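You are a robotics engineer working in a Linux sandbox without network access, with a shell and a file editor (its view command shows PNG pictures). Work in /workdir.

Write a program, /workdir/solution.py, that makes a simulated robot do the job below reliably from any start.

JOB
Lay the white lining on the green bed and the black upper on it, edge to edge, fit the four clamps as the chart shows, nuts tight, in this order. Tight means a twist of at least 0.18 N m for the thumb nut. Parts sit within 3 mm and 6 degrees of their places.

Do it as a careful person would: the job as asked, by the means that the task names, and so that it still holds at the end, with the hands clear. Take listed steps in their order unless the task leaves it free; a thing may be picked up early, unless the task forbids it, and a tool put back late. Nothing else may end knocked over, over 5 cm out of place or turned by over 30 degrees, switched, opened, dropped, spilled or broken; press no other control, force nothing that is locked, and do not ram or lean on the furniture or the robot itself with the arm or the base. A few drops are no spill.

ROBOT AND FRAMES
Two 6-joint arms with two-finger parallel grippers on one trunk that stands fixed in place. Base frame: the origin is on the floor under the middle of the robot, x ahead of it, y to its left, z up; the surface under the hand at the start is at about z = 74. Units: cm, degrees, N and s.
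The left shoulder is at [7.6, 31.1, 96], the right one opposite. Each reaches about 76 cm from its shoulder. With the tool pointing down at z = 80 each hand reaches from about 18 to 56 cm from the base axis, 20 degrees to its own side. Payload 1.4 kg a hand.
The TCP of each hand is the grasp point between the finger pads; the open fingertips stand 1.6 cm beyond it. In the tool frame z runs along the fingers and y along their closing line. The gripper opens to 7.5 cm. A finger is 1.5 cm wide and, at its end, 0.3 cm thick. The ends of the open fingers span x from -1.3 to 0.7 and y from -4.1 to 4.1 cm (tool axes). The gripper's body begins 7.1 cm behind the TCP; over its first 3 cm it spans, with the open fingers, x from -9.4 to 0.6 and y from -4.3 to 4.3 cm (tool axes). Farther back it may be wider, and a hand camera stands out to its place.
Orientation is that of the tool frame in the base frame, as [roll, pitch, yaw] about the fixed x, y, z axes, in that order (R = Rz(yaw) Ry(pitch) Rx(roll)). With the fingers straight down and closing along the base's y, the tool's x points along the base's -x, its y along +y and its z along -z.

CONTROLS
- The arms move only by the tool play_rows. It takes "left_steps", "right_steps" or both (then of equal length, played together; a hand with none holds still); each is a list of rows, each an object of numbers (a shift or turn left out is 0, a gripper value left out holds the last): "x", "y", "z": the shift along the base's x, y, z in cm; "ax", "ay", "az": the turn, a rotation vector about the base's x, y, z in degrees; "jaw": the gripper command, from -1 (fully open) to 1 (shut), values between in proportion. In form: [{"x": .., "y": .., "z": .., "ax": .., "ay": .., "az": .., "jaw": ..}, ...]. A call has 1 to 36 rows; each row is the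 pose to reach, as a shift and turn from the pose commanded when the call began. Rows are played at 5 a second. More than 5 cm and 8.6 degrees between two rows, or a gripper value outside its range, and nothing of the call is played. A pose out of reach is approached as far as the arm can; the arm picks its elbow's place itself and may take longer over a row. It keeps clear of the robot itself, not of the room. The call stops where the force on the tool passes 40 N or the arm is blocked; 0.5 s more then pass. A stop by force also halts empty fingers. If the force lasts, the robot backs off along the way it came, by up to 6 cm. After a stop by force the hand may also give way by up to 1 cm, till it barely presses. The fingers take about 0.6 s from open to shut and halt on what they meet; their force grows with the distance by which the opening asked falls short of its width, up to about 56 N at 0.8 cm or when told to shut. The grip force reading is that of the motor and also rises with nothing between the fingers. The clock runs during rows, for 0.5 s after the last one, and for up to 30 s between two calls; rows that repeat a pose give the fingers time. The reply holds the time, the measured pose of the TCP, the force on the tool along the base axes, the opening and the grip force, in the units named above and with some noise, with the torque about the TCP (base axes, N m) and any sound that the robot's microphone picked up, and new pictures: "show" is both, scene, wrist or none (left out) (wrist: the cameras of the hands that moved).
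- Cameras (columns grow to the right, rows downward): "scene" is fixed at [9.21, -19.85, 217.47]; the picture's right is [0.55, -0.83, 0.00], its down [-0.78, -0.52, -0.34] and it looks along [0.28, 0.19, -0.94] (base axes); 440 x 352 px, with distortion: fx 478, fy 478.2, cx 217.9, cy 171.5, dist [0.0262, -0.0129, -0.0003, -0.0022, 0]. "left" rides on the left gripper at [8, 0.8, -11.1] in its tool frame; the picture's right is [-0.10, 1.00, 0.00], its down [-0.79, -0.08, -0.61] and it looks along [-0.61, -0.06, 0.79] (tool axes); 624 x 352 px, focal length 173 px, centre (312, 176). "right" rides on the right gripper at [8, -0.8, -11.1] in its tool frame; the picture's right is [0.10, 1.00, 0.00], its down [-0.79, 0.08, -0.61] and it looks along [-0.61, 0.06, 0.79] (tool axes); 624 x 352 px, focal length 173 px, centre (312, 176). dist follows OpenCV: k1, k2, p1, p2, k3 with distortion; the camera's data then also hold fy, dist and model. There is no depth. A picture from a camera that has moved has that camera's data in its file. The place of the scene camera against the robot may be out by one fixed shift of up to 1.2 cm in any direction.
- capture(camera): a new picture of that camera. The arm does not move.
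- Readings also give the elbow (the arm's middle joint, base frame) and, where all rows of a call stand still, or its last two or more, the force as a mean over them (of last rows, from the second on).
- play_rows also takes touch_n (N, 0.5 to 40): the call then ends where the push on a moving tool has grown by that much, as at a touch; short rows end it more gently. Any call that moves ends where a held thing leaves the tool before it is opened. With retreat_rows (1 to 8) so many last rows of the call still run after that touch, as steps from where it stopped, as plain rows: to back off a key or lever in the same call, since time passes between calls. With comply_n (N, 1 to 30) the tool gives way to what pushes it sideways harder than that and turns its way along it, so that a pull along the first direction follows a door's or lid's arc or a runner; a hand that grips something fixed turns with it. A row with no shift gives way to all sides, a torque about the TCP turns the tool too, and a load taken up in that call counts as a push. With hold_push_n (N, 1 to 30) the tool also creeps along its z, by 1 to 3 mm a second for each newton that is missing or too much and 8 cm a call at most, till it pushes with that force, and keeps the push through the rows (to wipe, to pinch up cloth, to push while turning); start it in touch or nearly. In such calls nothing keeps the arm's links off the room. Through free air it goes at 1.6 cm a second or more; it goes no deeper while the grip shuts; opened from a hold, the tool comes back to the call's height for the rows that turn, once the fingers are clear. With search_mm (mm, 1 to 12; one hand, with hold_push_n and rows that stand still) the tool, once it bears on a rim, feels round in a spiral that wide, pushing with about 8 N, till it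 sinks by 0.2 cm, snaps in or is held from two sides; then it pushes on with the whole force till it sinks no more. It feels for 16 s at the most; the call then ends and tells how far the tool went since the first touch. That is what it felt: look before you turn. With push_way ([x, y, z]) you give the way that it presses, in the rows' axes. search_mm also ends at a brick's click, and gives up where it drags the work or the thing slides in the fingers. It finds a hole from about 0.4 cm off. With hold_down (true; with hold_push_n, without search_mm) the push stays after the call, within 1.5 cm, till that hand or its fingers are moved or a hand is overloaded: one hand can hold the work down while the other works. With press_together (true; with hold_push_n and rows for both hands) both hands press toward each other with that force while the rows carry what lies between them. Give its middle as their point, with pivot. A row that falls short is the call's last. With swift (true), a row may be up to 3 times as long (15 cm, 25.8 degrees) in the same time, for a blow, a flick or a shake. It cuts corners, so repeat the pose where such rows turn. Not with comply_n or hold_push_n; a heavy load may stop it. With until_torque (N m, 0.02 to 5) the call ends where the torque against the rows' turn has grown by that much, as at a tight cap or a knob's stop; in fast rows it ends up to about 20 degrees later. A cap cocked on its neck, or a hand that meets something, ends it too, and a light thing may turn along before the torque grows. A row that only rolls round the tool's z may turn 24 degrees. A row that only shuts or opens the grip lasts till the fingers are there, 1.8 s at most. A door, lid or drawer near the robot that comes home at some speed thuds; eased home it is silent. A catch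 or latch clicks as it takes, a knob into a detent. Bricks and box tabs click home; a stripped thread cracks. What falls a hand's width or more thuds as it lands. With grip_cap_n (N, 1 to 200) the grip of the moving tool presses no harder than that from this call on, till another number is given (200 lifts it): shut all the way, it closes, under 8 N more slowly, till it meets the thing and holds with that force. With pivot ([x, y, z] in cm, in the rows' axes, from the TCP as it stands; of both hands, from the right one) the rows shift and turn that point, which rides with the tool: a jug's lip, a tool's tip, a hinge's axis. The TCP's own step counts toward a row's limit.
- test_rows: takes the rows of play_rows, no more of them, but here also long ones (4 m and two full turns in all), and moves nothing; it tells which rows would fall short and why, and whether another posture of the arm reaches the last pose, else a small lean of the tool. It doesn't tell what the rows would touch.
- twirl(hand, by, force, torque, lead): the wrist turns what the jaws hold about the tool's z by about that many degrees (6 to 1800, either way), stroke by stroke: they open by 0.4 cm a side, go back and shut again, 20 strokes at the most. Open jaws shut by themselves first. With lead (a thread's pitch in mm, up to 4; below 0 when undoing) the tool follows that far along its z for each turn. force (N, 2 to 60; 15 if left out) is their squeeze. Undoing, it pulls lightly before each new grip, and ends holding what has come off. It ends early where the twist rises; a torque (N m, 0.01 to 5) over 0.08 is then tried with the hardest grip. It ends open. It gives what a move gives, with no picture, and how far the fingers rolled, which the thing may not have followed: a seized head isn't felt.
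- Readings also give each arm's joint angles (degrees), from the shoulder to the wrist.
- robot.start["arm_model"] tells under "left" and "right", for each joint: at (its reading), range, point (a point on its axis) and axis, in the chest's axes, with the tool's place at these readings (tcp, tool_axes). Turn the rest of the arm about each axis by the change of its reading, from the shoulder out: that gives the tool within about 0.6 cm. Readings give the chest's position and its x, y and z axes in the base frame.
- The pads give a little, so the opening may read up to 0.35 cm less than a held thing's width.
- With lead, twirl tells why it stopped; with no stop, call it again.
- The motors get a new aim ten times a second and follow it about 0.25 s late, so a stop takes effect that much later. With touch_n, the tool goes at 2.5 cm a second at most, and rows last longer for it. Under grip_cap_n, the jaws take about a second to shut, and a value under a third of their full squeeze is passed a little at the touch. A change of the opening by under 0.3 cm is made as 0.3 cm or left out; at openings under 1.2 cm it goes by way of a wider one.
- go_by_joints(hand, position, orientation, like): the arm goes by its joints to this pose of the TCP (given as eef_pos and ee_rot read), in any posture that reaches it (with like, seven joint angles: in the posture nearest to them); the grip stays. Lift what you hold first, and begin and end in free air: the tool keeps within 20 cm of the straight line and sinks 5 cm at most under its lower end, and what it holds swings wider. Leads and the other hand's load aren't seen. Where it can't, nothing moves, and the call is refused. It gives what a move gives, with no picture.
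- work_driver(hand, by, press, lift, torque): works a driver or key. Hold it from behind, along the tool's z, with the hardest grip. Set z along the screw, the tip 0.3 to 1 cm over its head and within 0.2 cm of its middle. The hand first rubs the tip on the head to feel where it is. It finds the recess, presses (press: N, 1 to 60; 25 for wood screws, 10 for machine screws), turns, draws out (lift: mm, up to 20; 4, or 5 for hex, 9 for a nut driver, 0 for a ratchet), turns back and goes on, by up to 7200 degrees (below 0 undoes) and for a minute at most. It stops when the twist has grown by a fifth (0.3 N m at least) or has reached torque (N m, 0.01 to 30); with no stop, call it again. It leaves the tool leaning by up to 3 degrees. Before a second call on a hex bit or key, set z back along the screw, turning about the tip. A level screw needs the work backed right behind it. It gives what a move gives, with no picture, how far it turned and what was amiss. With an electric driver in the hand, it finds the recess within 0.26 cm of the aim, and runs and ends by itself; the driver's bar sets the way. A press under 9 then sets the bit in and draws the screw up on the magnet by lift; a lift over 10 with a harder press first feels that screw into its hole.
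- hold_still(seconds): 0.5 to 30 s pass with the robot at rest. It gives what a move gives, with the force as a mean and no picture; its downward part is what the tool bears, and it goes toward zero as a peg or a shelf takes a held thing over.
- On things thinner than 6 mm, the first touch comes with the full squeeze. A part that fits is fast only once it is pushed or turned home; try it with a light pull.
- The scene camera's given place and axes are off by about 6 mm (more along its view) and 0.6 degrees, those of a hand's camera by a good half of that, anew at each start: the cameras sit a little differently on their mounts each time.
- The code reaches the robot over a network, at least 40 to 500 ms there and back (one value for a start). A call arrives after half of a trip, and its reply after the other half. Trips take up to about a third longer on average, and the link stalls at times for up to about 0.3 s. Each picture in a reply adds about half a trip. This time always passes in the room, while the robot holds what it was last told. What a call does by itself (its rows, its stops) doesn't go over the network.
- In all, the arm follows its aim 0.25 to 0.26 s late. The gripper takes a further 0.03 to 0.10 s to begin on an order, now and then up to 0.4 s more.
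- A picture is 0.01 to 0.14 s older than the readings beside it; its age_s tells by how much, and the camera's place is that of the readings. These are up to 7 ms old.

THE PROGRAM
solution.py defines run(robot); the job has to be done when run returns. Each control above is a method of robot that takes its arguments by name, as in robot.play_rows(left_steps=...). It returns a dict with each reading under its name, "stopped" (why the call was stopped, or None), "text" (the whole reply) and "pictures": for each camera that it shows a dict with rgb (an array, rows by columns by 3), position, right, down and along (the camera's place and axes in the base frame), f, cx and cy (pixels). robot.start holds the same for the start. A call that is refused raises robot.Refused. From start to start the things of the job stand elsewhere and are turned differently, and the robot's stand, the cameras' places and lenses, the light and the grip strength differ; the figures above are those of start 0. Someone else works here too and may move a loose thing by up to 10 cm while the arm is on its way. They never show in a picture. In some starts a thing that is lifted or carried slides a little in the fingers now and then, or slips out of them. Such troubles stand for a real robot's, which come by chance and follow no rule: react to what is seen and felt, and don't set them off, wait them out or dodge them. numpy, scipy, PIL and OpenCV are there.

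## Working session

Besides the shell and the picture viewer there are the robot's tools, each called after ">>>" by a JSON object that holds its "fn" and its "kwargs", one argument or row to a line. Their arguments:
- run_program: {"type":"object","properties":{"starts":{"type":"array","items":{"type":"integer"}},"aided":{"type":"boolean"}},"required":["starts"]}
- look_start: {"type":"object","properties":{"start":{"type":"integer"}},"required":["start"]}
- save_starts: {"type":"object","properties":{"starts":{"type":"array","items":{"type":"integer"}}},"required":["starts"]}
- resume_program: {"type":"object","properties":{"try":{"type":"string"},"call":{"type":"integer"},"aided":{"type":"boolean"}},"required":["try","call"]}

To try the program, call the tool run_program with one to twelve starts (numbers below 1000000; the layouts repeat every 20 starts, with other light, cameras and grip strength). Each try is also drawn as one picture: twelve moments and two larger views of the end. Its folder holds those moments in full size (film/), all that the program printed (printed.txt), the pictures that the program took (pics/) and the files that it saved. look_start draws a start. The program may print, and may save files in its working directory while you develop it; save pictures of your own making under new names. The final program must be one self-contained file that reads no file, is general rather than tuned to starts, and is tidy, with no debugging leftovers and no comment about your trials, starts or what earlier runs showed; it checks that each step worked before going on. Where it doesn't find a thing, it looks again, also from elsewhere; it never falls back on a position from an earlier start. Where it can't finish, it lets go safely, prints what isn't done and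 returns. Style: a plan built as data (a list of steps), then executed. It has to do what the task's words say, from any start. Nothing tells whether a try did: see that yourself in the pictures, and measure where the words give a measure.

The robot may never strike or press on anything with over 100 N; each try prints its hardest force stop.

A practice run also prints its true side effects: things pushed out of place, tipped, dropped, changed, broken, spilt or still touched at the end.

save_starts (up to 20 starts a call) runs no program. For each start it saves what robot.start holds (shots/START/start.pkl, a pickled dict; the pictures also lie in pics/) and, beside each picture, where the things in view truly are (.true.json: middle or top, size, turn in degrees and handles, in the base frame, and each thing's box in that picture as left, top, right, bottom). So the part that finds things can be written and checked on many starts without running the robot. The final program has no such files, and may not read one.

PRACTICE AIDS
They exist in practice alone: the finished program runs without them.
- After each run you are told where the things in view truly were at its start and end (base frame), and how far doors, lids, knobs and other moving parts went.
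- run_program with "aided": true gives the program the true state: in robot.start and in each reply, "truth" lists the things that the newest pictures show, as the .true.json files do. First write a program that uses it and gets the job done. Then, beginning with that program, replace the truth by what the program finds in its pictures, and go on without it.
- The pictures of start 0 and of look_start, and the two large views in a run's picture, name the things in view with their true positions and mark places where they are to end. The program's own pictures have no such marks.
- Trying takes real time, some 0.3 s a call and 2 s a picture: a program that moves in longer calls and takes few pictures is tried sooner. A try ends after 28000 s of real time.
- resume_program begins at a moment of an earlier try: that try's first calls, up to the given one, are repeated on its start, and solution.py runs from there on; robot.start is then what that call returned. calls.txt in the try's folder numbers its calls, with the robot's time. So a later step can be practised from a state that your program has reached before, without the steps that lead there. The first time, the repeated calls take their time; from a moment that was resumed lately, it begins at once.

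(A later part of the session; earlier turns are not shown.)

```bash
cd /workdir; cat src/40_motion.py src/50_bench.py
```

```text
# ---------------------------------------------------------------- motion

MOST_ROWS = 36
WRIST, LEVEL_WRIST = [3, 4, 5], [0, 3, 5]


class Trouble(Exception):
    """A step can't be carried out."""


def jaw_for(gap):
    return float(np.clip(1 - 2 * gap / FULL_GAP, -1, 1))


def row_to(aim, start, gap):
    step = difference(aim, start) / np.r_[1, 1, 1, DEG, DEG, DEG]
    row = dict(zip(("x", "y", "z", "ax", "ay", "az"), map(float, step)))
    return row if gap is None else dict(row, jaw=jaw_for(gap))


def between(first, last, stride, swing=7 * DEG):
    """Poses on the straight way from first (left out) to last."""
    step = difference(last, first)
    count = int(np.ceil(max(np.linalg.norm(step[:3]) / stride,
                            np.linalg.norm(step[3:]) / swing, 1)))
    return [nudged(first, step * (k + 1) / count) for k in range(count)]


class Rig:
    """Both arms, moved in true poses."""

    def __init__(self, robot):
        self.robot = robot
        self.arms = {side: Arm(robot.start, side) for side in SIDES}
        self.reply = robot.start

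    def read(self, reply, disturbed=()):
        self.reply = reply
        for arm in self.arms.values():
            if arm in disturbed:
                arm.lose_aim(reply)
            else:
                arm.read(reply)

    def play(self, tracks, gap=None, hold=0, show="none", **options):
        """Plays for each arm a list of aims, as its motors read them. True if all were reached."""
        length = max(len(aims) for aims in tracks.values()) + hold
        tracks = {arm: aims + aims[-1:] * (length - len(aims)) for arm, aims in tracks.items()}
        for first in range(0, length, MOST_ROWS):
            for arm, aims in tracks.items():
                options[arm.side + "_steps"] = [
                    row_to(aim, arm.aim, gap) for aim in aims[first:first + MOST_ROWS]]
                arm.aim = aims[:first + MOST_ROWS][-1]
            last = first + MOST_ROWS >= length
            reply = self.robot.play_rows(show=show if last else "none", **options)
            short = bool(reply["stopped"]) or "out of reach" in reply["text"]
            self.read(reply, tracks if short else ())
            if short:
                return False
            if "hold_push_n" in options:
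                for arm in tracks:
                    arm.follow_push(options["hold_push_n"])
        return True

    def route(self, arm, goals, stride, swift=False):
        """Aims that lead through the goals on straight lines, each ahead by its joints' lag.

        Also gives how far each joint runs after its last reversal.
        """
        joints, lag, last = arm.joints, arm.lag, arm.tool
        aims, runs = [arm.aim], np.zeros(6)
        for goal in goals:
            for tool in between(last, goal, stride, (22 if swift else 7) * DEG):
                ahead, reached = arm.solve(tool, joints)
                if not reached or arm.margin(ahead) < DEG:
                    raise Trouble("the %s arm can't reach %s" % (arm.side, tool[:3, 3].round()))
                step = ahead - joints
                runs = np.where(runs * step > 0, runs + step, step)
                wanted = np.sign(step) * arm.friction(ahead)
                stuck = (np.abs(runs) < 0.6 * DEG) & (lag * wanted > wanted ** 2)
                share = np.clip(np.abs(runs) / (0.12 * DEG), 0, 1) * ~stuck
                lag = lag + share * (wanted - lag)
                joints = ahead
                aim = arm.chain(joints + lag)[0]
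                aims += between(aims[-1], aim, 4.9, (25 if swift else 8.4) * DEG)
            last = goal
        return aims[1:], runs

    def go_both(self, goals, stride=3.5, pressing=False, hold=1, **options):
        routes = {arm: self.route(arm, poses, stride, options.get("swift", False))
                  for arm, poses in goals.items()}
        arrived = self.play({arm: aims for arm, (aims, _) in routes.items()}, hold=hold, **options)
        if arrived and not pressing:
            for arm, (_, runs) in routes.items():
                arm.infer_aim(runs)
        return arrived

    def go(self, arm, *goals, **options):
        return self.go_both({arm: goals}, **options)

    def trim(self, arm, goal, held=np.eye(4), joints=WRIST, within=0.07, tries=5, **options):
        """Sets a frame on the hand over its goal with three light joints; the rest stay stuck."""
        for attempt in range(tries + 1):
            tool, points, axes = arm.true_chain(arm.joints, arm.play)
            frame = tool @ held
            miss = difference(goal, frame)[[0, 1, 5]]
            if np.hypot(*miss[:2]) < within and abs(miss[2]) < within / 9:
                return True
            if attempt == tries:
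                return False
            slopes = np.hstack([cross(axes, frame[:3, 3] - points), axes])[:, [0, 1, 5]]
            step = np.zeros(6)
            step[joints] = np.linalg.solve(slopes[joints].T, miss)
            step *= np.linalg.norm(slopes * [1, 1, 9], axis=1) * np.abs(step) > 0.6 * within
            way = np.sign(step)
            slack = np.maximum(arm.friction(arm.joints) - way * arm.lag, 0)
            aim = arm.chain(arm.joints + arm.lag + step + way * slack)[0]
            self.play({arm: between(arm.aim, aim, 0.6)}, **options)

    def stay(self, arm, **options):
        return self.play({arm: [arm.aim]}, **options)

    def relax(self, arm):
        """Takes back the push of a hand that leans on something, without moving it."""
        self.play({arm: between(arm.aim, arm.read_pose, 0.7)})

    def open_slowly(self, arm, gap, rows):
        steps = [{"jaw": jaw_for(part)} for part in np.linspace(arm.gap, gap, rows + 1)[1:]]
        self.read(self.robot.play_rows(**{arm.side + "_steps": steps}))

    def view(self, arm):
        picture = self.reply["pictures"].get(arm.side)
        if picture is None:
            picture = self.robot.capture(camera=arm.side)["pictures"][arm.side]
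        return View(picture, *arm.expected_camera(), arm.true_mount, arm.gap)

    def see_fingers(self, arm, view):
        """Learns from the fingers in this view where the camera sits on the hand."""
        world = view.camera, view.covariance
        view.camera, view.covariance = arm.true_mount, arm.covariance[MOUNT, MOUNT]
        fingers = Body(np.eye(4), finger_outline(arm.gap), "dark", masked=False)
        reaches = (3, 2.5) if arm.finger_sightings else (12, 8, 4, 2.5)
        mount, information = fit(view, [fingers], reaches)
        view.camera, view.covariance = world
        if fingers.match > 0.7:
            floor = np.diag([0.04 ** 2] * 3 + [(0.3 * DEG) ** 2] * 3)
            weight = information @ np.linalg.inv(np.eye(6) + floor @ information)
            arm.finger_sightings.append((mount, weight))
            arm.calibrate()


# ---------------------------------------------------------------- the bench

# Places of the hand from the middle of its own shoulder line: x, y outward, z, yaw outward, pitch.
LOOKOUTS = [(30, 19, 96, 0, 0), (36, 19, 100, -30, 10), (28, 24, 100, -50, 15),
            (38, 30, 100, 30, 15)]
PARK = (27, 45, 96, 0, 0)
# The same in the pallet's frame.
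PALLET_VIEWS = [(0, 10, 90, -10, 0), (-3, 8, 84, -80, 0), (3, 11, 82, -110, 0),
                (-4, -4, 84, -120, 15), (-9, 7, 82, -40, 0), (-6, -3, 83, 45, 15)]


def stance(arm, x, y, z, yaw, pitch):
    return tool_pose([x, arm.sign * y, z], arm.sign * yaw * DEG, pitch * DEG)


class Bench:
    """What is known of the things on the table, and the looks and ways that rest on it."""

    def __init__(self, rig):
        self.rig = rig
        self.arms = list(rig.arms.values())
        self.pallet = self.chart = None
        self.bare_spots = []
        self.laid = []
        self.loose = []
        self.fitted = []
        self.held = {}

    def seat(self, index, z):
        return self.pallet @ flat_pose(SEATS[index], z)

    def floor(self, point):
        """The height of what a part stands on at this place."""
        local = apply(inverse(self.pallet), point)
        return PLATE_Z if depth_inside(PLATE, [local])[0] > 0 else TABLE_Z

    def obstacles(self, apart_from=None):
        """The convex things on the table, each as its corners."""
        solids = [apply(part.frame, part.kind.corners) for part in self.loose
                  if part is not apart_from]
        solids += [apply(self.seat(index, PLATE_Z), CLAMP.corners)
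                   for kind, index in self.fitted if kind is CLAMP]
        if self.chart is not None:
            solids.append(apply(self.chart, CHART))
        if self.pallet is not None:
            solids += [apply(self.pallet, prism(polygon, TABLE_Z - 1, top)) for polygon, top in
                       ((PLATE, PLATE_Z), (BRACKETS, PLATE_Z), (BED, BED_Z + 0.9))]
            for index in range(len(SEATS)):
                nut = (NUT, index) in self.fitted
                solids += [apply(self.seat(index, PLATE_Z), prism(polygon, 0, top))
                           for polygon, top in ((circle(1.3 if nut else 0.3, 8), 3.0 if nut else 2.3),
                                                (circle(0.3, 8) - [PIN_BEHIND_STUD, 0], 1.7))]
        return solids

    def clearance(self, frames, points, apart_from=None):
        """For each frame, how near these points of it come to anything; 3 or more counts as 3."""
        world = points @ frames[:, :3, :3].transpose(0, 2, 1) + frames[:, None, :3, 3]
        gaps = np.minimum(world[..., 2] - TABLE_Z, 3.0)
        for solid in self.obstacles(apart_from):
            near = ((world > solid.min(0) - 3) & (world < solid.max(0) + 3)).all(-1)
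            if near.any():
                faces = spatial.ConvexHull(solid).equations
                outside = (world[near] @ faces[:, :3].T + faces[:, 3]).max(1)
                gaps[near] = np.minimum(gaps[near], outside)
        return gaps.min(1)

    def way(self, arm, goal):
        """Poses that lead to the goal through free air, by joints, drawn back where needed."""
        def drawn_back(tool):
            shoulder = arm.points[0] * [1, 1, 0]
            outward = (tool[:3, 3] - shoulder) * [1, 1, 0]
            position = shoulder + outward * np.clip(arm.radius(tool[:3, 3]), 26, 38) / arm.radius(
                tool[:3, 3]) + UP * max(tool[2, 3], 84)
            return arm.eased(tool_pose(position, yaw_of(tool)))

        start, points = arm.tool, hand_points(arm.gap)
        if arm in self.held:
            kind, held = self.held[arm]
            points = np.vstack([points, apply(held, kind.corners)])
        needed = min(1.5, self.clearance(np.array([start, goal]), points).min() - 0.3)
        for stops in ([], [shifted(start, 2 * UP), shifted(goal, 2 * UP)], [drawn_back(goal)],
                      [drawn_back(start)], [drawn_back(start), drawn_back(goal)]):
            joints = np.vstack([arm.joints, arm.postures(np.array(stops + [goal]))])
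            if not (arm.margin(joints[1:]) > DEG).all():
                continue
            poses = [arm.true_chain(between_joints)[0] for first, last in zip(joints, joints[1:])
                     for between_joints in np.linspace(
                         first, last, 2 + int(np.abs(last - first).max() / (7 * DEG)))[1:]]
            poses[-1] = goal
            close_set = [tool for first, last in zip([start] + poses, poses)
                         for tool in between(first, last, 1.0)]
            if self.clearance(np.array(close_set), points).min() > needed:
                return poses
        raise Trouble("the %s arm finds no free way to %s" % (arm.side, goal[:3, 3].round()))

    def travel(self, arm, goal, **options):
        """Takes one hand to a goal, with the other out of its way."""
        goals = {arm: goal}
        for other in self.arms:
            park = stance(other, *PARK)
            if other is not arm and np.linalg.norm(difference(park, other.tool)[:3]) > 8:
                self.travel_both({other: park})
        self.travel_both(goals, **options)

    def travel_both(self, goals, **options):
        for _ in range(3):
            if self.rig.go_both({arm: self.way(arm, goal) for arm, goal in goals.items()},
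                                stride=4.5, **options):
                return
        raise Trouble("a hand is stopped on its way: %s" % self.rig.reply["stopped"])

    def landmarks(self, covered):
        return [Body(self.pallet @ pose(BED_Z * UP), BED_OUTLINE, "green",
                     check=green_beside(-1) if covered else None),
                Body(self.pallet @ pose(PLATE_Z * UP), PLATE_OUTLINE, "steel")]

    def look(self, arm, view=None, covered=False, pressing=False):
        """A view from where the hand is. What it shows of the pallet calibrates a free arm."""
        view = view or self.rig.view(arm)
        if self.chart is not None:
            view.hide(apply(self.chart, CHART))
        if pressing:
            view.covariance = view.covariance + np.diag([0.15 ** 2] * 3 + [(0.4 * DEG) ** 2] * 3)
        marks = self.landmarks(covered or bool(self.laid))
        expected = view.camera, view.covariance
        if len(arm.sightings) < 3:
            fit(view, marks[:1], (10, 6, 4))
            view.covariance = expected[1]
        seen, information = fit(view, marks, (4, 3, 2.5))
        matched = sum(mark.matched for mark in marks)
        if matched <= max(15, 0.6 * sum(mark.good.sum() for mark in marks)):
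            view.camera, view.covariance = expected
        elif not pressing:
            arm.sightings.append((arm.joints, arm.play, seen, information))
            arm.calibrate()
        return view

    def sight_bed(self, arm):
        """The view from here and the bed's pose in it, by the arm's own readings; or None."""
        self.rig.see_fingers(arm, self.rig.view(arm))
        view = self.rig.view(arm)
        place = find_flat(view, view.tint("green"), BED, BED_Z, view.tool[:2, 3], 40)
        if place is not None:
            bed = Body(flat_pose(place, BED_Z), BED_OUTLINE, "green",
                       np.r_[3, 3, 2, 5 * DEG, 5 * DEG, 10 * DEG])
            fit(view, [bed], (12, 8, 5, 3), move_camera=False)
            if bed.match > 0.7 and bed.matched > 50:
                return view, bed.frame

    def find_pallet(self):
        """Finds the pallet with both hands. From then on all poses are as the pallet has them."""
        for lookout in LOOKOUTS:
            self.travel_both({arm: stance(arm, *lookout) for arm in self.arms},
                             gap=FULL_GAP, show="wrist")
            sights = {arm: self.sight_bed(arm) for arm in self.arms}
            if all(sights.values()):
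                break
        else:
            raise Trouble("the pallet isn't in sight")
        first, second = (bed for _, bed in sights.values())
        self.pallet = flat_pose(place_of(nudged(first, difference(second, first) / 2)), 0)
        for arm, (view, bed) in sights.items():
            view.camera = self.pallet @ pose(BED_Z * UP) @ inverse(bed) @ view.camera
            self.look(arm, view)

    def calibrate(self, arm):
        """Looks at the bare pallet from postures like those of the work to come."""
        for view in PALLET_VIEWS:
            goal = arm.eased(self.pallet @ stance(arm, *view))
            self.travel(arm, goal, gap=FULL_GAP, show="wrist")
            if len(arm.finger_sightings) < 4:
                self.rig.see_fingers(arm, self.rig.view(arm))
            self.look(arm)
        if len(arm.sightings) < 4:
            raise Trouble("the %s hand doesn't see the pallet clearly" % arm.side)

    def overlook(self, attempt=0):
        """A view of the far half of the table from each hand; other attempts look from elsewhere."""
        aside, yaw = [(25, 0), (32, 15), (18, -15)][attempt % 3]
        self.travel_both({arm: arm.eased(shifted(stance(arm, 42, aside, 97, yaw, 25),
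                                                 [0, self.pallet[1, 3], 0]))
                          for arm in self.arms}, gap=FULL_GAP, show="wrist")
        return [self.look(arm) for arm in self.arms]

    def find_chart(self):
        for attempt in range(3):
            self.chart = find_chart(self.overlook(attempt), self.pallet)
            if self.chart is not None:
                return
        raise Trouble("the chart isn't in sight")
```

```bash
cd /workdir; cat src/60_cloth.py; cat dev/harness.py dev/xc.py dev/x9.py dev/cl.sh
```

```text
# ---------------------------------------------------------------- the cloths

PINCH_GAP = 4.5
PINCH_PUSHES = (10, 12, 8, 14, 10, 12)
LAYS = 8
SMOOTHING_PUSH = 4.0
FINGERTIPS = pose([0.3, 0, TIP])
HEEL_X, THROAT_X = CLOTH[:, 0].max(), CLOTH[-1, 0]
HEEL_HALF = pose([6, 0, 0])
USUAL_TWIST = -3 * DEG
BED_VIEWS = [(1, 1, 86, -15, 0), (2, 4, 88, -45, 0)]


def splayed(angle):
    """The cloth's outline with each wing turned outward about the throat, its middle kept."""
    x, y = (CLOTH - [THROAT_X, 0]).T
    return CLOTH + angle * np.column_stack([5.5 - np.abs(y), np.sign(y) * x])


def fit_cloth(view, cloth, frame, on_bed, from_x=-8.5):
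    """The cloth's pose near this one, from its edges behind from_x; None if they aren't there."""
    check = green_beside(1) if on_bed and cloth is LINING else None

    def fitted(start, splay, reaches):
        outline = flat_outline(splayed(splay * DEG), 0.4, cloth.thickness,
                               lambda points: points[:, 0] > from_x)
        body = Body(start, outline, cloth.on_bed if on_bed else cloth.on_table,
                    flat_spread(3, 0.2), check=check)
        fit(view, [body], reaches, move_camera=False)
        return body

    best = max((fitted(frame @ pose([*start, cloth.thickness]), 0.7, (10, 7, 4, 3))
                for start in [(0, 0), *1.5 * circle(1, 6)]), key=lambda body: body.closeness)
    best = max((fitted(best.frame, splay, (4, 3, 2.5)) for splay in np.arange(-1.2, 3.7, 0.4)),
               key=lambda body: body.closeness)
    if best.closeness > max(20, 0 if check else 0.35 * best.in_view):
        return flat_pose(place_of(best.frame), frame[2, 3])


def cloth_miss(frame, goal):
    """How far the cloth's outline lies from where it would at the goal, at the most."""
    outline = at_height(CLOTH, 0)
    return np.linalg.norm((apply(frame, outline) - apply(goal, outline))[:, :2], axis=1).max()


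def lies_at(frame, goal, within):
    """Whether the cloth's middle is this near its goal, and no edge is twice as far off."""
    return np.hypot(*difference(goal, frame)[:2]) < within and cloth_miss(frame, goal) < 2 * within


class Layer:
    """Lays a cloth on the bed. Pinched across the toe it hangs flat, and goes down heel first."""

    def __init__(self, bench, cloth):
        self.bench, self.rig, self.cloth = bench, bench.rig, cloth
        self.goal = bench.pallet @ pose(UP * (BED_Z + LINING.thickness * len(bench.laid)))
        self.arm = self.yaw = self.pinch_x = self.pinch_y = None

    def hand(self, frame, x, z, tilt=0.0, y=0.0, twist=0.0):
        """The tool with its fingertips over this point of a cloth, swung toward the heel."""
        tips = nudged(tool_pose([x, y, z], self.yaw), [0, 0, 0, 0, -tilt * DEG, 0])
        return frame @ nudged(tips, [0, 0, 0, 0, 0, twist]) @ inverse(FINGERTIPS)

    def seek(self, view, middle, reach):
        view.hide(apply(self.bench.pallet, prism(PLATE, TABLE_Z, BED_Z)))
        place = find_flat(view, view.tint(self.cloth.on_table), CLOTH, TABLE_Z, middle, reach)
        if place is not None:
            return fit_cloth(view, self.cloth, flat_pose(place, TABLE_Z), False)

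    def find(self):
        """Finds the cloth on the table."""
        for lookout in LOOKOUTS:
            self.bench.travel_both({arm: stance(arm, *lookout) for arm in self.bench.arms},
                                   gap=FULL_GAP, show="wrist")
            for arm in self.bench.arms:
                frame = self.seek(self.bench.look(arm), [38, arm.sign * 30], 30)
                if frame is not None:
                    return frame
        raise Trouble("the %s isn't in sight" % self.cloth.name)

    def choose_pinch(self, frame):
        """Sets the arm, the way that it faces, and the pinch as near the toe as it reaches."""
        for self.pinch_x in np.arange(-5.75, -3.9, 0.25):
            for self.arm in sorted(self.bench.arms, key=lambda arm: arm.radius(frame[:3, 3])):
                for self.yaw in np.array([-90, 90]) * DEG * self.arm.sign:
                    poses = np.array([self.hand(frame, self.pinch_x, z) for z in (0, 3)])
                    if self.arm.reaches(poses, PINCH_GAP).all():
                        return
        raise Trouble("the %s is out of reach" % self.cloth.name)

    def approach(self):
        """Brings a hand over the cloth's toe; gives the cloth's pose as it is seen from there."""
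        frame = self.find()
        for _ in range(5):
            self.choose_pinch(frame)
            self.bench.travel(self.arm, self.hand(frame, self.pinch_x + 2, 6),
                              gap=PINCH_GAP, show="wrist")
            view = self.bench.look(self.arm)
            seen = fit_cloth(view, self.cloth, frame, False)
            if seen is not None and cloth_miss(seen, frame) < 2:
                self.choose_pinch(seen)
                return seen
            frame = self.seek(view, frame[:2, 3], 14)
            if frame is None:
                frame = self.find()
        raise Trouble("the %s doesn't keep its place" % self.cloth.name)

    @property
    def holds(self):
        """Whether the fingers have a soft fold between them: not nothing, nor a hard tuft."""
        return 0.15 < self.arm.gap < 1.0 and (self.arm.gap > 1.15 * self.cloth.thickness
                                              or self.arm.grip < 35)

    def pinch(self, frame, push):
        """Pinches up a fold across the toe, and peels the cloth off till it hangs."""
        arm, x = self.arm, self.pinch_x
        self.rig.go(arm, self.hand(frame, x, 3), self.hand(frame, x, 0.6), gap=PINCH_GAP)
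        self.rig.stay(arm, hold=7, hold_push_n=push)
        self.pinch_y = (inverse(frame) @ arm.tool @ FINGERTIPS)[1, 3]
        self.rig.stay(arm, hold=0, hold_push_n=push, gap=0)
        if self.holds:
            self.rig.go(arm, self.hand(frame, x, 2), self.hand(frame, x + 1, 4, 5), stride=1.5)
        if not self.holds:
            self.rig.relax(arm)
            self.let_go(PINCH_GAP)
            return False
        self.rig.go(arm, self.hand(frame, x + 5, 10, 20), self.drawn(frame, np.zeros(3), 0))
        return True

    @property
    def fold_x(self):
        return self.pinch_x + PINCH_GAP / 2

    def drawn(self, frame, correction, stage):
        """The tool at a stage of laying the cloth, from hanging free (0) to lying (the last).

        The correction shifts the whole way along the cloth, shifts the heel's landing across it,
        and twists the hand.
        """
        fold, length = self.fold_x, HEEL_X - self.fold_x
        x, z, tilt, heel_share = [
            (HEEL_X - 0.3, length + 2.5, 35, 1), (HEEL_X - 0.3, length + 1.2, 35, 1),
            (HEEL_X - 0.3, length - 1, 35, 1), (6, length - 4, 32, 0.7),
            (1.5, length - 6, 30, 0.3), (fold + 0.7, 3.5, 25, 0)][stage]
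        along, across, twist = correction
        return self.arm.eased(
            self.hand(frame, x + along, z, tilt, self.pinch_y + heel_share * across, twist))

    def draw_down(self, goal, correction):
        """Sets the heel down and draws the cloth over the bed; gives the pose of its heel half."""
        stages = [self.drawn(goal, correction, stage) for stage in range(1, 6)]
        self.rig.go(self.arm, stages[0], hold=2)
        self.rig.trim(self.arm, stages[0] @ FINGERTIPS, FINGERTIPS, within=0.12, tries=1, hold=2)
        self.rig.go(self.arm, *stages[1:], stride=1.2, show="wrist")
        view = self.bench.look(self.arm, covered=True)
        return fit_cloth(view, self.cloth, self.goal, True, from_x=0)

    def put_down(self):
        """Lays the hanging cloth and takes it up again till it comes down in its place."""
        goal = self.goal @ pose([-self.cloth.spring, 0, 0])
        for layer in self.bench.laid:
            goal = nudged(goal, difference(layer, self.goal) * [0.5, 0.5, 0, 0, 0, 0.5])
        correction = np.array([0, 0, -USUAL_TWIST])
        self.rig.go(self.arm, self.drawn(goal, correction, 0))
        for attempt in range(LAYS):
            seen = self.draw_down(goal, correction)
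            allowed = self.cloth.allowed_miss + 0.03 * attempt
            if (not self.holds or attempt == LAYS - 1
                    or seen is not None and cloth_miss(seen, goal) < allowed):
                break
            self.rig.go(self.arm, *(self.drawn(goal, correction, stage) for stage in (4, 3, 2)),
                        stride=2.5)
            if seen is not None:
                miss = place_of(inverse(goal @ HEEL_HALF) @ seen @ HEEL_HALF)
                correction -= miss * (0.9 if attempt < 2 else 0.6)
        self.let_go(1.5)

    def let_go(self, gap):
        self.rig.stay(self.arm, hold=2, gap=gap)
        self.rig.go(self.arm, shifted(self.arm.tool, 3 * UP), stride=1.0)

    def inspect(self):
        """The pose of the cloth on the bed, seen from above."""
        for view in BED_VIEWS:
            self.bench.travel(self.arm, self.arm.eased(self.bench.pallet @ stance(self.arm, *view)),
                              gap=FULL_GAP, show="wrist")
            frame = fit_cloth(self.bench.look(self.arm, covered=True), self.cloth, self.goal, True)
            if frame is not None:
                return frame
        raise Trouble("the %s doesn't lie flat on the bed" % self.cloth.name)

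    def press(self, frame, x, gap):
        """Presses the fingertips on the laid cloth, one on each side of its middle line."""
        arm = self.arm
        for pitch in np.arange(0, 41, 5) * DEG:
            tool = frame @ tool_pose([x, 0, self.cloth.thickness], 0, pitch) @ inverse(FINGERTIPS)
            if arm.reaches(np.array([shifted(tool, z * UP) for z in (-2, 3)]), FULL_GAP).all():
                break
        self.bench.travel(arm, shifted(tool, 3 * UP), gap=gap)
        self.rig.go(arm, shifted(tool, 0.8 * UP))
        self.rig.trim(arm, tool, within=0.15, tries=2)
        self.rig.go(arm, shifted(tool, -arm.give(SMOOTHING_PUSH) * UP), stride=0.6, pressing=True,
                    show="wrist" if gap == FULL_GAP else "none")

    def lift_off(self):
        self.rig.relax(self.arm)
        tool = self.arm.tool
        self.rig.go(self.arm, shifted(tool, 0.6 * UP), shifted(tool, 3 * UP), stride=1.0)

    def smooth(self, frame):
        """Strokes out the ridge that the pinch leaves along the toe."""
        for x, gap in ((-4.5, 6.2), (-6.5, 6.5)):
            self.press(frame, x, gap)
            self.rig.open_slowly(self.arm, FULL_GAP, 4)
            self.lift_off()

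    def slide(self, frame, goal):
        """Slides the cloths on the bed under the fingertips, till the top one lies at the goal."""
        self.press(frame, 2, FULL_GAP)
        for _ in range(5):
            view = self.bench.look(self.arm, covered=True, pressing=True)
            frame = fit_cloth(view, self.cloth, frame, True)
            if frame is None:
                break
            step = difference(goal, frame)
            step *= np.abs(step) > [0.09, 0.09, 1, 1, 1, 0.9 * DEG]
            if not step.any():
                break
            tips = nudged(frame, 0.75 * step) @ inverse(frame) @ self.arm.tool @ FINGERTIPS
            self.rig.trim(self.arm, tips, FINGERTIPS, LEVEL_WRIST, within=0.06, tries=7)
        self.lift_off()

    def settle(self):
        """Slides what lies on the bed till its layers are about their place; notes where."""
        frame = self.inspect()
        below = [inverse(frame) @ layer for layer in self.bench.laid]
        goal = self.goal
        for offset in below:
            goal = goal @ flat_pose(-place_of(offset) / 2, 0)
        for _ in range(3):
            if lies_at(frame, goal, 0.15):
                break
            self.slide(frame, goal)
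            frame = self.inspect()
        self.bench.laid = [frame @ offset for offset in below] + [frame]

    def run(self):
        for push in PINCH_PUSHES:
            if self.pinch(self.approach(), push):
                break
        else:
            raise Trouble("the %s can't be pinched up" % self.cloth.name)
        self.put_down()
        if self.cloth is LINING:
            self.smooth(self.inspect())
        self.settle()
        if not all(lies_at(layer, self.goal, 0.3) for layer in self.bench.laid):
            print("The %s may be more than 3 mm from its place." % self.cloth.name)


# ================================================================ development harness
import pickle, time, traceback, io
np.set_printoptions(precision=2,suppress=True,linewidth=220)
def out(*a):
    with open('out.txt','a') as f: print(*a,file=f)
class Logged:
    def __init__(s,robot,base=0):
        s._r=robot;s.n=base;s.start=robot.start;s.Refused=robot.Refused;s.t0=time.time();s.last=robot.start;s.truth=robot.start.get('truth',[]);s.calls=[]
    def __getattr__(s,name):
        f=getattr(s._r,name)
        def g(**kw):
            r=f(**kw);s.n+=1
            if 'time_s' in r: s.last=r
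            if r.get('truth') and r.get('pictures'): s.truth=r['truth']
            extra=[l[:260] for l in r['text'].split('\n') if l and not l.startswith(('left_','right_','time_s','chest','left joints','right joints','pictures','left picture','right picture'))]
            if extra or r.get('stopped'): out('   !',s.n,name,r.get('stopped'),extra)
            if 'time_s' in r: open('calls2.txt','a').write('%d %.1f %s L %.2f %.0f R %.2f %.0f\n'%(s.n,r['time_s'],name,r['left_finger_gap'],r['left_grip_force'],r['right_finger_gap'],r['right_grip_force']))
            return r
        return g
class Pk(pickle.Pickler):
    def persistent_id(s,o):
        if isinstance(o,Logged): return 'ROBOT'
        if isinstance(o,(type,Kind,Cloth)) or callable(o):
            for k,v in globals().items():
                if v is o: return k
class Upk(pickle.Unpickler):
    def persistent_load(s,k): return G['robot'] if k=='ROBOT' else globals()[k]
G={'views':[]}
def stamp(): r=G['robot'];return '%d t%.0f w%.0f'%(r.n,r.last['time_s'],time.time()-r.t0)
def snap(**kw):
    b=G['bench'];reply=b.rig.reply;b.rig.reply=None
    with open('snap%d.pkl'%G['robot'].n,'wb') as f: Pk(f).dump(dict(bench=b,P=G['P'],**kw))
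    b.rig.reply=reply;out('SNAP',stamp(),{k:v for k,v in kw.items() if k=='step'})
def say(arm,tag='',*more):
    T=arm.tool;Q=inverse(G['bench'].pallet)@T if G['bench'].pallet is not None else T
    out(stamp(),tag,arm.side[0],Q[:3,3],'yaw %.1f tilt'%(yaw_of(Q)/DEG),Q[:2,2]/DEG,'F',arm.force,'M',arm.moment,'gap',arm.gap,arm.grip,*more)
def truths(name): return [t for t in G['robot'].truth if name in t['name']]
def to_world(frame): return G['bench'].pallet@inverse(flat_pose(G['P'],0))@frame
def true_frame(t): return to_world(flat_pose([*t['centre'][:2],t['yaw']*DEG+np.pi],t['centre'][2]-t['size'][2]/2)@pose([0.1*('clamp' in t['name']),0,0]))
def true_part(kind,near):
    ts=truths('finger clamp' if kind is CLAMP else 'thumb nut')
    if ts: return min(ts,key=lambda t:np.linalg.norm(true_frame(t)[:3,3]-near))
OWN=np.array([(9.3,-10.9),(9.3,10.9),(-8.8,4.8),(-8.8,-4.8)])
def cloth_truth():
    for t in truths('junior'):
        c=np.array(t['own_corners'])
        if abs(t['centre'][1]-G['P'][1])<15: out('      TRUE',t['name'][7:],(c[:,:2]-G['P'][:2]-OWN).round(1).tolist(),c[:,2],'top',t['top_z'],'open',t['lies_open'],'c',(np.array(t['centre'][:2])-G['P'][:2]-[1,0]).round(1))
def true_place(name):
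    c=np.array(truths(name)[0]['own_corners'])[:,:2];m=OWN.mean(0);s=(OWN-m).T@(c-c.mean(0))
    yaw=np.arctan2(s[0,1]-s[1,0],s[0,0]+s[1,1]);return to_world(flat_pose(np.r_[c.mean(0)-turn([0,0,yaw])[:2,:2]@m,yaw],0))
def brief(step): return '%s %s'%(step[:3].round(2),(step[3:]/DEG).round(1))
_look=Bench.look
def look(self,arm,view=None,*a,**kw):
    view=view or self.rig.view(arm);C0=view.camera;cov=view.covariance;n=len(arm.sightings)
    v=_look(self,arm,view,*a,**kw)
    say(arm,'look','| cam moved',brief(difference(v.camera,C0)),'used' if len(arm.sightings)>n else 'UNUSED')
    G["robot"].truth=G["robot"].truth
    G['views'].append(dict(n=G['robot'].n,side=arm.side,pic=dict(rgb=v.rgb.astype(np.uint8),f=v.focal,cx=v.centre[0],cy=v.centre[1]),prior=C0,cov=cov,cam=v.camera,mount=v.mount,gap=arm.gap,truth=G['robot'].truth,P=G['P'],pallet=self.pallet,joints=arm.joints,play=arm.play,errors=arm.errors))
    return v
Bench.look=look
def setup(robot):
    if robot.start['time_s']>1:
        tr_,call=open('/workdir/dev/resume.txt').read().split()[:2]
        G['robot']=Logged(robot,int(call))
        st=Upk(open('/workdir/runs/%s/snap%s.pkl'%(tr_,call),'rb')).load()
        G['bench'],G['P']=st['bench'],st['P'];G['bench'].rig.reply=robot.start
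        return st
    G['robot']=Logged(robot);G['bench']=Bench(Rig(G['robot']));G['P']=np.zeros(3)
    for t in robot.start.get('truth',[]):
        if 'lining' in t['name']: G['P']=np.array([t['centre'][0]+2.5,t['centre'][1]-31.48,0])
        if 'upper' in t['name']: G['P']=np.array([t['centre'][0]+2.5,t['centre'][1]+31.52,0])
    return {}
def run(robot):
    st=setup(robot)
    try: experiment(G['bench'],st)
    except Exception: out(traceback.format_exc()[-1500:])
    out('END',stamp())
    pickle.dump(G['views'],open('views.pkl','wb'))
def rel(frame,goal):
    if frame is None: return 'NONE'
    e=place_of(inverse(goal)@frame);return '(%.2f %.2f %.1f) miss %.2f'%(e[0],e[1],e[2]/DEG,cloth_miss(frame,goal))
def peek(b,a,tag):
    b.rig.stay(a,show='wrist');say(a,tag);cloth_truth()
def spread(b,a,shift,g0,g1,n,**o):
    aims=[shifted(a.aim,np.array(shift)*(k+1)/n) for k in range(n)]
    rows=[row_to(x,a.aim,g0+(g1-g0)*(k+1)/n) for k,x in enumerate(aims)]
    a.aim=aims[-1];b.rig.read(b.rig.robot.play_rows(**{a.side+'_steps':rows+rows[-1:]},**o))
import os
def variant(first):
    return max(int(d[:3]) for d in os.listdir('/workdir/runs') if d[:3].isdigit() and os.path.exists('/workdir/runs/'+d+'/film.png'))+1-first
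_fc=fit_cloth
def fit_cloth(view,cloth,frame,on_bed,*a):
    f=_fc(view,cloth,frame,on_bed,*a)
    if on_bed: out('      seen',cloth.name,rel(f,G['bench'].pallet));cloth_truth()
    return f
_stay=Rig.stay
def stay(self,arm,**o):
    r=_stay(self,arm,**o)
    if 'hold_push_n' in o: say(arm,'push',o,'aim below %.2f'%(arm.read_pose[2,3]-arm.aim[2,3]))
    return r
Rig.stay=stay
def experiment(b,st):
    b.find_pallet();b.find_chart()
    for a in b.arms: b.calibrate(a)
    snap()
    for c in (LINING,UPPER):
        Layer(b,c).run();out('DONE',c.name);cloth_truth();snap()
#!/bin/bash
# compact cloth log of a run; T=1 shows truth lines
awk -v T=${T:-0} '/look/{t=$1" "$2; next} /seen/{printf "%s %s\n",t,$0; keep=0; next} /DONE/{keep=1;print;next} /SNAP/{next} /TRUE/{sub(/\[7[0-9.]+ .*top/," top");if(T||keep)print; next} /capture/{next} /push [lr]/{if($0~/gap.: 0/){match($0,/gap [0-9.]+ [0-9.]+/);g=substr($0,RSTART,RLENGTH);match($0,/push_n.: [0-9]+/);print $1,"PINCH",$5,g,substr($0,RSTART+9,RLENGTH-9)};next} {print}' $1/out.txt | cut -c1-${W:-170} | sed 's/  */ /g'
```

```bash
cd /workdir; cat dev/layouts.py dev/lib.py; cat dev/e9.py dev/e10.py dev/e11.py; ls runs | tr '\n' ' '; ls v | tail -30 | tr '\n' ' '; ls shots | tr '\n' ' '
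```

```text
import json,glob,numpy as np
for S in range(20):
    d={}
    for f in glob.glob(f'shots/{S}/pics/*.true.json'):
        j=json.load(open(f)); j=j if isinstance(j,list) else j.get('things',j)
        for t in j: d[(t['name'],tuple(np.round(t['centre'][:2])))]=t
    c=[t for t in d.values() if 'lining' in t['name']][0]['centre'];P=(c[0]+2.5,c[1]-31.48)
    s='%2d P(%.0f,%.0f) '%(S,*P)
    for t in d.values():
        x,y=t['centre'][:2]
        r=[np.hypot(x-6,y-k*30) for k in(1,-1)];k=int(np.argmin(r));b=np.degrees(np.arctan2(y-(30,-30)[k],x-6))
        if 'clamp' in t['name']:
            yaw=t.get('turn',t.get('yaw_deg',t.get('yaw')));
            s+=' C(%.0f,%.0f)%s%.0f/%+.0f'%(x,y,'LR'[k],r[k],(yaw+180-b+180)%360-180)
    for t in d.values():
        x,y=t['centre'][:2]
        r=[np.hypot(x-6,y-k*30) for k in(1,-1)];k=int(np.argmin(r))
        if 'nut' in t['name']: s+=' N(%.0f,%.0f)%s%.0f'%(x,y,'LR'[k],r[k])
    print(s)
import pickle,numpy as np,glob,json,sys,time
exec(''.join(open(p).read() for p in sorted(glob.glob('/workdir/src/*.py'))))
np.set_printoptions(precision=2,suppress=True,linewidth=200)
def surveys():
    for f in sorted(glob.glob('/workdir/runs/02[78]_*/views.pkl')):
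        d=pickle.load(open(f,'rb'))
        if len(d['log'])>5: yield f.split('/')[-2],d
def view_of(e,key='cam'): return View(e['pic'],e[key],e['cov'],e['mount'],e['gap'])
def true_frame(t):
    return flat_pose([*t['centre'][:2],t['yaw']*DEG+np.pi],t['centre'][2]-t['size'][2]/2)@pose([0.1*('clamp' in t['name']),0,0])
def tile(v,c,half=30,K=5,marks=(),label='',gamma=0.8):
    x0,y0=np.round(np.array(c)-half).astype(int)
    im=cv2.warpAffine(v.rgb.astype(np.uint8)[:,:,::-1],np.float32([[K,0,-x0*K+0.],[0,K,-y0*K+0.]]),(int(2*half*K),int(2*half*K)),flags=cv2.INTER_CUBIC)
    im=(255*(im/255.)**gamma).astype(np.uint8)
    for px,col in marks:
        for q in (np.array(px)-[x0,y0])*K: cv2.circle(im,tuple(np.round(np.clip(q,-1e4,1e4)).astype(int)),1,col,-1)
    cv2.putText(im,label,(2,12),0,0.4,(0,255,255),1)
    return im
def sheet(tiles,cols,path='/workdir/v/m.png'):
    tiles=list(tiles)
    while len(tiles)%cols: tiles.append(tiles[0]*0)
    cv2.imwrite(path,np.vstack([np.hstack(tiles[k:k+cols]) for k in range(0,len(tiles),cols)]))

def near(rig,n,p): return min(truth(rig,n),key=lambda t:np.linalg.norm(np.array(t['centre'][:2])-p[:2]))
def brief(t): return {k:v for k,v in t.items() if k not in('box','size','name')}
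def pick(rig,a,xy,yaw):
    rig.go(a,tool_pose([*xy,80],yaw),gap=4.5,show='wrist');t=near(rig,'nut',np.array(xy));out(brief(t))
    G=tool_pose([*t['centre'][:2],TABLE_Z+TIP+0.35],yaw)
    rig.go(a,G,stride=1,hold=1);say(rig,a,'down');rig.trim(a,G,within=0.15,tries=2);say(rig,a,'trim')
    rig.stay(a,gap=0,hold=1);say(rig,a,'shut')
    rig.go(a,shifted(a.tool,[0,0,6]),show='wrist');say(rig,a,'lifted')
    t=near(rig,'nut',a.tool[:3,3]);out(brief(t));H=inverse(a.tool)@flat_pose([*t['centre'][:2],yaw],t['centre'][2]-0.7);out(H[:3,3]);return H
def experiment(robot,rig,L,R,P,tr):
    a=L;a.follow_push(8)
    rig.go(a,shifted(a.tool,[0,0,0.1]),pressing=True);say(rig,a,'ease')
    rig.stay(a,gap=3.5,hold=1);say(rig,a,'open')
    rig.go(a,shifted(a.tool,[0,0,4]),stride=1.5);say(rig,a,'up')
    rig.go(a,tool_pose([38,36,88],0),gap=7.5)
    a=R;H=pick(rig,a,[52.1,-35.3],0)
    S=flat_pose([28,0,60*DEG],TABLE_Z)@inverse(H)
    rig.go(a,shifted(S,[0,0,6]),shifted(S,[0,0,1]));rig.go(a,shifted(S,[0,0,-0.1]),stride=0.5);say(rig,a,'put');rig.stay(a,gap=4.5,hold=1);rig.go(a,shifted(S,[0,0,6]),tool_pose([34,-30,88],0))
    a=L;H=pick(rig,a,[28,0],-50*DEG)
    b=a.bearing(np.array([45.8,11]));seat=flat_pose([45.8,10.98,b+105*DEG],0)
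    goal=lambda z:shifted(seat,[0,0,z])@inverse(H)
    rig.go(a,goal(STUD_TOP_Z+4),goal(STUD_TOP_Z+0.7),hold=1,show='wrist');say(rig,a,'hover');t=near(rig,'nut',a.tool[:3,3]);out(brief(t),(a.tool@H)[:3,3])
    e=np.r_[np.array(t['centre'][:2])-(a.tool@H)[:2,3],0];seat=shifted(seat,-e)
    ok=rig.trim(a,seat,H);rig.stay(a,show='wrist');say(rig,a,'trim %s'%ok);out(brief(near(rig,'nut',a.tool[:3,3])),(a.tool@H)[:3,3]);tr['H']=H;tr['seat']=seat;snap(rig,P,tr)

def near(rig,n,p): return min(truth(rig,n),key=lambda t:np.linalg.norm(np.array(t['centre'][:2])-p[:2]))
def brief(t): return {k:v for k,v in t.items() if k not in('box','size','name')}
def experiment(robot,rig,L,R,P,tr):
    a=L;H=pose([0,0,0],np.diag([-1.,1,-1]))
    def N(): rig.stay(a,show='wrist');out('     ',brief(near(rig,'nut',a.tool[:3,3])),'held',(a.tool@H)[:3,3])
    c=np.array([45.72,10.8,76.82]);b=a.bearing(c);y0=yaw_of(a.tool)
    def at(yaw,z): return tool_pose([c[0],c[1],z],yaw)
    def arc(y0,y1,z,st=21):
        n=int(np.ceil(abs(y1-y0)/(st*DEG)));return [at(y0+(y1-y0)*(k+1)/n,z) for k in range(n)]
    z=78.7
    def stroke(y0,y1,z,gap,hold,st=21,**o):
        aims,runs=rig.route(a,arc(y0,y1,z,st),3.5,True);ok=rig.play({a:[a.aim]+aims},gap=gap,hold=hold,swift=True,**o)
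        if gap>3: a.infer_aim(runs)
    c[:2]=45.85,10.88
    y1=-30*DEG;stroke(y0,y1,z,4,0);say(rig,a,'back');y0=y1;N()
    rig.stay(a,gap=0,hold=1);say(rig,a,'shut')
    for k in range(12):
        y0-=(2 if k<6 else 8)*DEG;rig.go(a,at(y0,z),pressing=True,hold=2);say(rig,a,'tight lag %.1f'%(a.lag[5]/DEG))
        if k%2:N()
    rig.stay(a,gap=4,hold=1);rig.go(a,at(y0,z+4));N()

def near(rig,n,p): return min(truth(rig,n),key=lambda t:np.linalg.norm(np.array(t['centre'][:2])-p[:2]))
def experiment(robot,rig,L,R,P,tr):
    a=L;H=tr['H'];seat=tr['seat'];stud=np.array([45.8,10.85])
    def N(tag):
        say(rig,a,tag);t=near(rig,'nut',a.tool[:3,3]);out('     nut',np.array(t['centre'][:2])-stud,t['centre'][2]-0.7,t['tilt'],t['yaw'],'held',(a.tool@H)[:3,3]-seat[:3,3])
    for off in (0.45,0.33,0.24,0.16,0.08):
        S=shifted(seat,[off,0,0])
        goal=lambda z,d=0:shifted(S,[0,0,z])@flat_pose([0,0,d*DEG],0)@inverse(H)
        rig.go(a,goal(STUD_TOP_Z+1.5),goal(STUD_TOP_Z+0.6));rig.trim(a,S,H,within=0.05);say(rig,a,'hover %.2f'%off)
        rig.play({a:[shifted(a.aim,[0,0,-k*0.4]) for k in range(1,5)]},hold=2,show='wrist');N('down')
        rig.go(a,*[goal(STUD_TOP_Z-0.9,-d) for d in range(7,92,7)],pressing=True,show='wrist');N('turned')
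        z0=a.tool[2,3]
        rig.go(a,goal(STUD_TOP_Z+1.2,-91),stride=0.5,pressing=True,hold=2,show='wrist');N('pulled')
        if a.tool[2,3]-z0<0.5: out('ENGAGED',off);break
002_start1 003_start1 004_start1 005_start1 005_start14 006_start0 007_start0 008_start0 009_start0 010_start0 011_start0 012_start0 013_start0 014_start0 015_start0 016_start0 017_start0 019_start0 020_start0 021_start0 022_start0 023_start0 024_start0 025_start0 026_start0 027_start2 027_start3 028_start13 028_start2 028_start24 028_start27 028_start30 028_start31 028_start34 028_start9 029_start0 030_start1 031_start1 032_start1 033_start1 034_start1 035_start1 036_start1 037_start1 038_start1 039_start1 040_start1 041_start19 041_start2 042_start2 043_start19 044_start19 045_start19 046_start19 046_start2 046_start3 046_start4 a.png b.png l1.png m.png m2.png m3.png n.png s14.png s18.png scenes_a.png scenes_b.png 0 1 10 11 12 13 14 15 16 17 18 19 2 22 23 3 4 42 43 5 6 7 8 9 
```

```bash
cd /workdir; python3 dev/layouts.py; python3 - <<'E'
import json,glob
for S in (0,3):
    d={}
    for f in glob.glob(f'shots/{S}/pics/*.true.json'):
        j=json.load(open(f)); j=j if isinstance(j,list) else j.get('things',j)
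        for t in j: d[(t['name'],tuple(round(c) for c in t['centre'][:2]))]=t
    for t in d.values():
        if 'clamp' not in t['name'] and 'nut' not in t['name']: print(S,t['name'],t['centre'],t['size'])
E
```

```text
 0 P(43,-0)  C(56,38)L50/+88 C(68,33)L62/+35 C(62,7)L61/-14 C(55,22)L49/+136 N(56,-24)R50 N(60,-45)R56 N(65,-9)R62 N(52,-35)R46
 1 P(33,-0)  C(63,26)L58/+163 C(52,20)L48/-105 C(52,8)L51/-168 C(45,30)L39/+123 N(42,-22)R37 N(51,-6)R51 N(44,-38)R39 N(55,-39)R50
 2 P(43,-10)  C(60,-1)R61/+47 C(54,19)L49/-5 C(75,24)L69/-107 C(58,12)L55/-150 N(69,-46)R65 N(56,-30)R50 N(54,-52)R53 N(60,-22)R54
 3 P(43,-0)  C(58,8)L56/-96 C(53,32)L47/-82 C(76,34)L71/+116 C(63,35)L57/+83 N(39,-47)R37 N(58,-18)R53 N(60,-32)R54 N(54,-37)R49
 4 P(33,-10)  C(51,14)L48/+144 C(46,7)L47/-174 C(49,-0)R53/-59 C(52,26)L47/+178 N(53,-43)R49 N(43,-50)R42 N(45,-32)R39 N(45,-44)R41
 5 P(33,-0)  C(47,28)L41/+24 C(60,34)L54/+137 C(50,12)L48/+5 C(52,35)L46/+34 N(47,-6)R47 N(50,-42)R46 N(49,-30)R43 N(50,-24)R45
 6 P(38,-0)  C(54,27)L48/-23 C(56,4)L57/-80 C(48,30)L42/+83 C(58,13)L55/-68 N(62,-36)R56 N(54,-11)R52 N(58,-28)R53 N(54,-28)R48
 7 P(38,-5)  C(50,18)L45/-171 C(55,12)L52/-9 C(54,28)L48/-20 C(56,-10)R54/+56 N(71,-33)R65 N(56,-38)R50 N(47,-46)R45 N(57,-21)R52
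 8 P(33,-10)  C(49,12)L47/+138 C(42,10)L41/+126 C(47,24)L41/+116 C(52,1)L55/-48 N(56,-41)R51 N(46,-54)R46 N(52,-28)R46 N(49,-44)R45
 9 P(38,-0)  C(74,35)L68/+159 C(52,24)L47/-105 C(62,31)L56/+166 C(55,-0)R57/-103 N(46,-20)R42 N(55,-12)R52 N(64,-33)R58 N(56,-19)R51
10 P(33,5)  C(46,27)L41/+119 C(43,37)L38/-133 C(49,16)L46/+97 C(52,42)L48/+5 N(49,2)L52 N(52,-27)R46 N(57,-22)R52 N(49,-45)R46
11 P(33,-10)  C(46,25)L41/+41 C(42,17)L38/+119 C(50,-4)R51/+126 C(49,-25)R44/-159 N(48,-44)R45 N(52,-12)R49 N(49,-49)R47 N(47,-37)R41
12 P(33,-5)  C(58,23)L53/-73 C(48,22)L43/+139 C(51,-2)R53/+166 C(51,14)L48/-53 N(58,-35)R52 N(63,-38)R58 N(49,-15)R45 N(49,-27)R43
13 P(38,-0)  C(62,17)L57/+80 C(52,17)L48/-165 C(50,40)L45/+2 C(68,36)L63/+54 N(54,-30)R49 N(54,-4)R55 N(55,-11)R53 N(46,-21)R41
14 P(33,-0)  C(54,24)L48/-168 C(63,25)L58/-51 C(48,-5)R48/+146 C(44,26)L38/-56 N(43,-45)R40 N(64,-32)R58 N(49,-34)R43 N(42,-22)R37
15 P(38,-0)  C(48,32)L43/+30 C(52,19)L47/-26 C(62,25)L56/-167 C(54,10)L52/-171 N(53,-16)R49 N(43,-46)R40 N(47,-23)R42 N(54,-24)R48
16 P(33,-0)  C(48,29)L42/-48 C(50,10)L48/+67 C(49,18)L44/+83 C(49,2)L51/+144 N(48,-11)R46 N(40,-44)R37 N(53,-28)R47 N(47,-22)R42
17 P(38,-0)  C(50,41)L45/+116 C(60,29)L54/+64 C(49,32)L43/+149 C(52,16)L48/+154 N(64,-30)R58 N(47,-30)R41 N(52,-7)R52 N(50,-21)R45
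18 P(33,-0)  C(52,14)L49/+142 C(50,34)L44/+93 C(61,24)L55/+123 C(46,24)L41/+7 N(48,-5)R49 N(56,-38)R50 N(44,-36)R39 N(49,-15)R46
19 P(33,5)  C(44,27)L38/+44 C(67,32)L61/-97 C(53,32)L47/-109 C(50,17)L46/+68 N(53,-37)R48 N(50,-4)R51 N(43,-23)R38 N(49,-19)R45Traceback (most recent call last):
  File "<stdin>", line 8, in <module>
KeyError: 'size'
```

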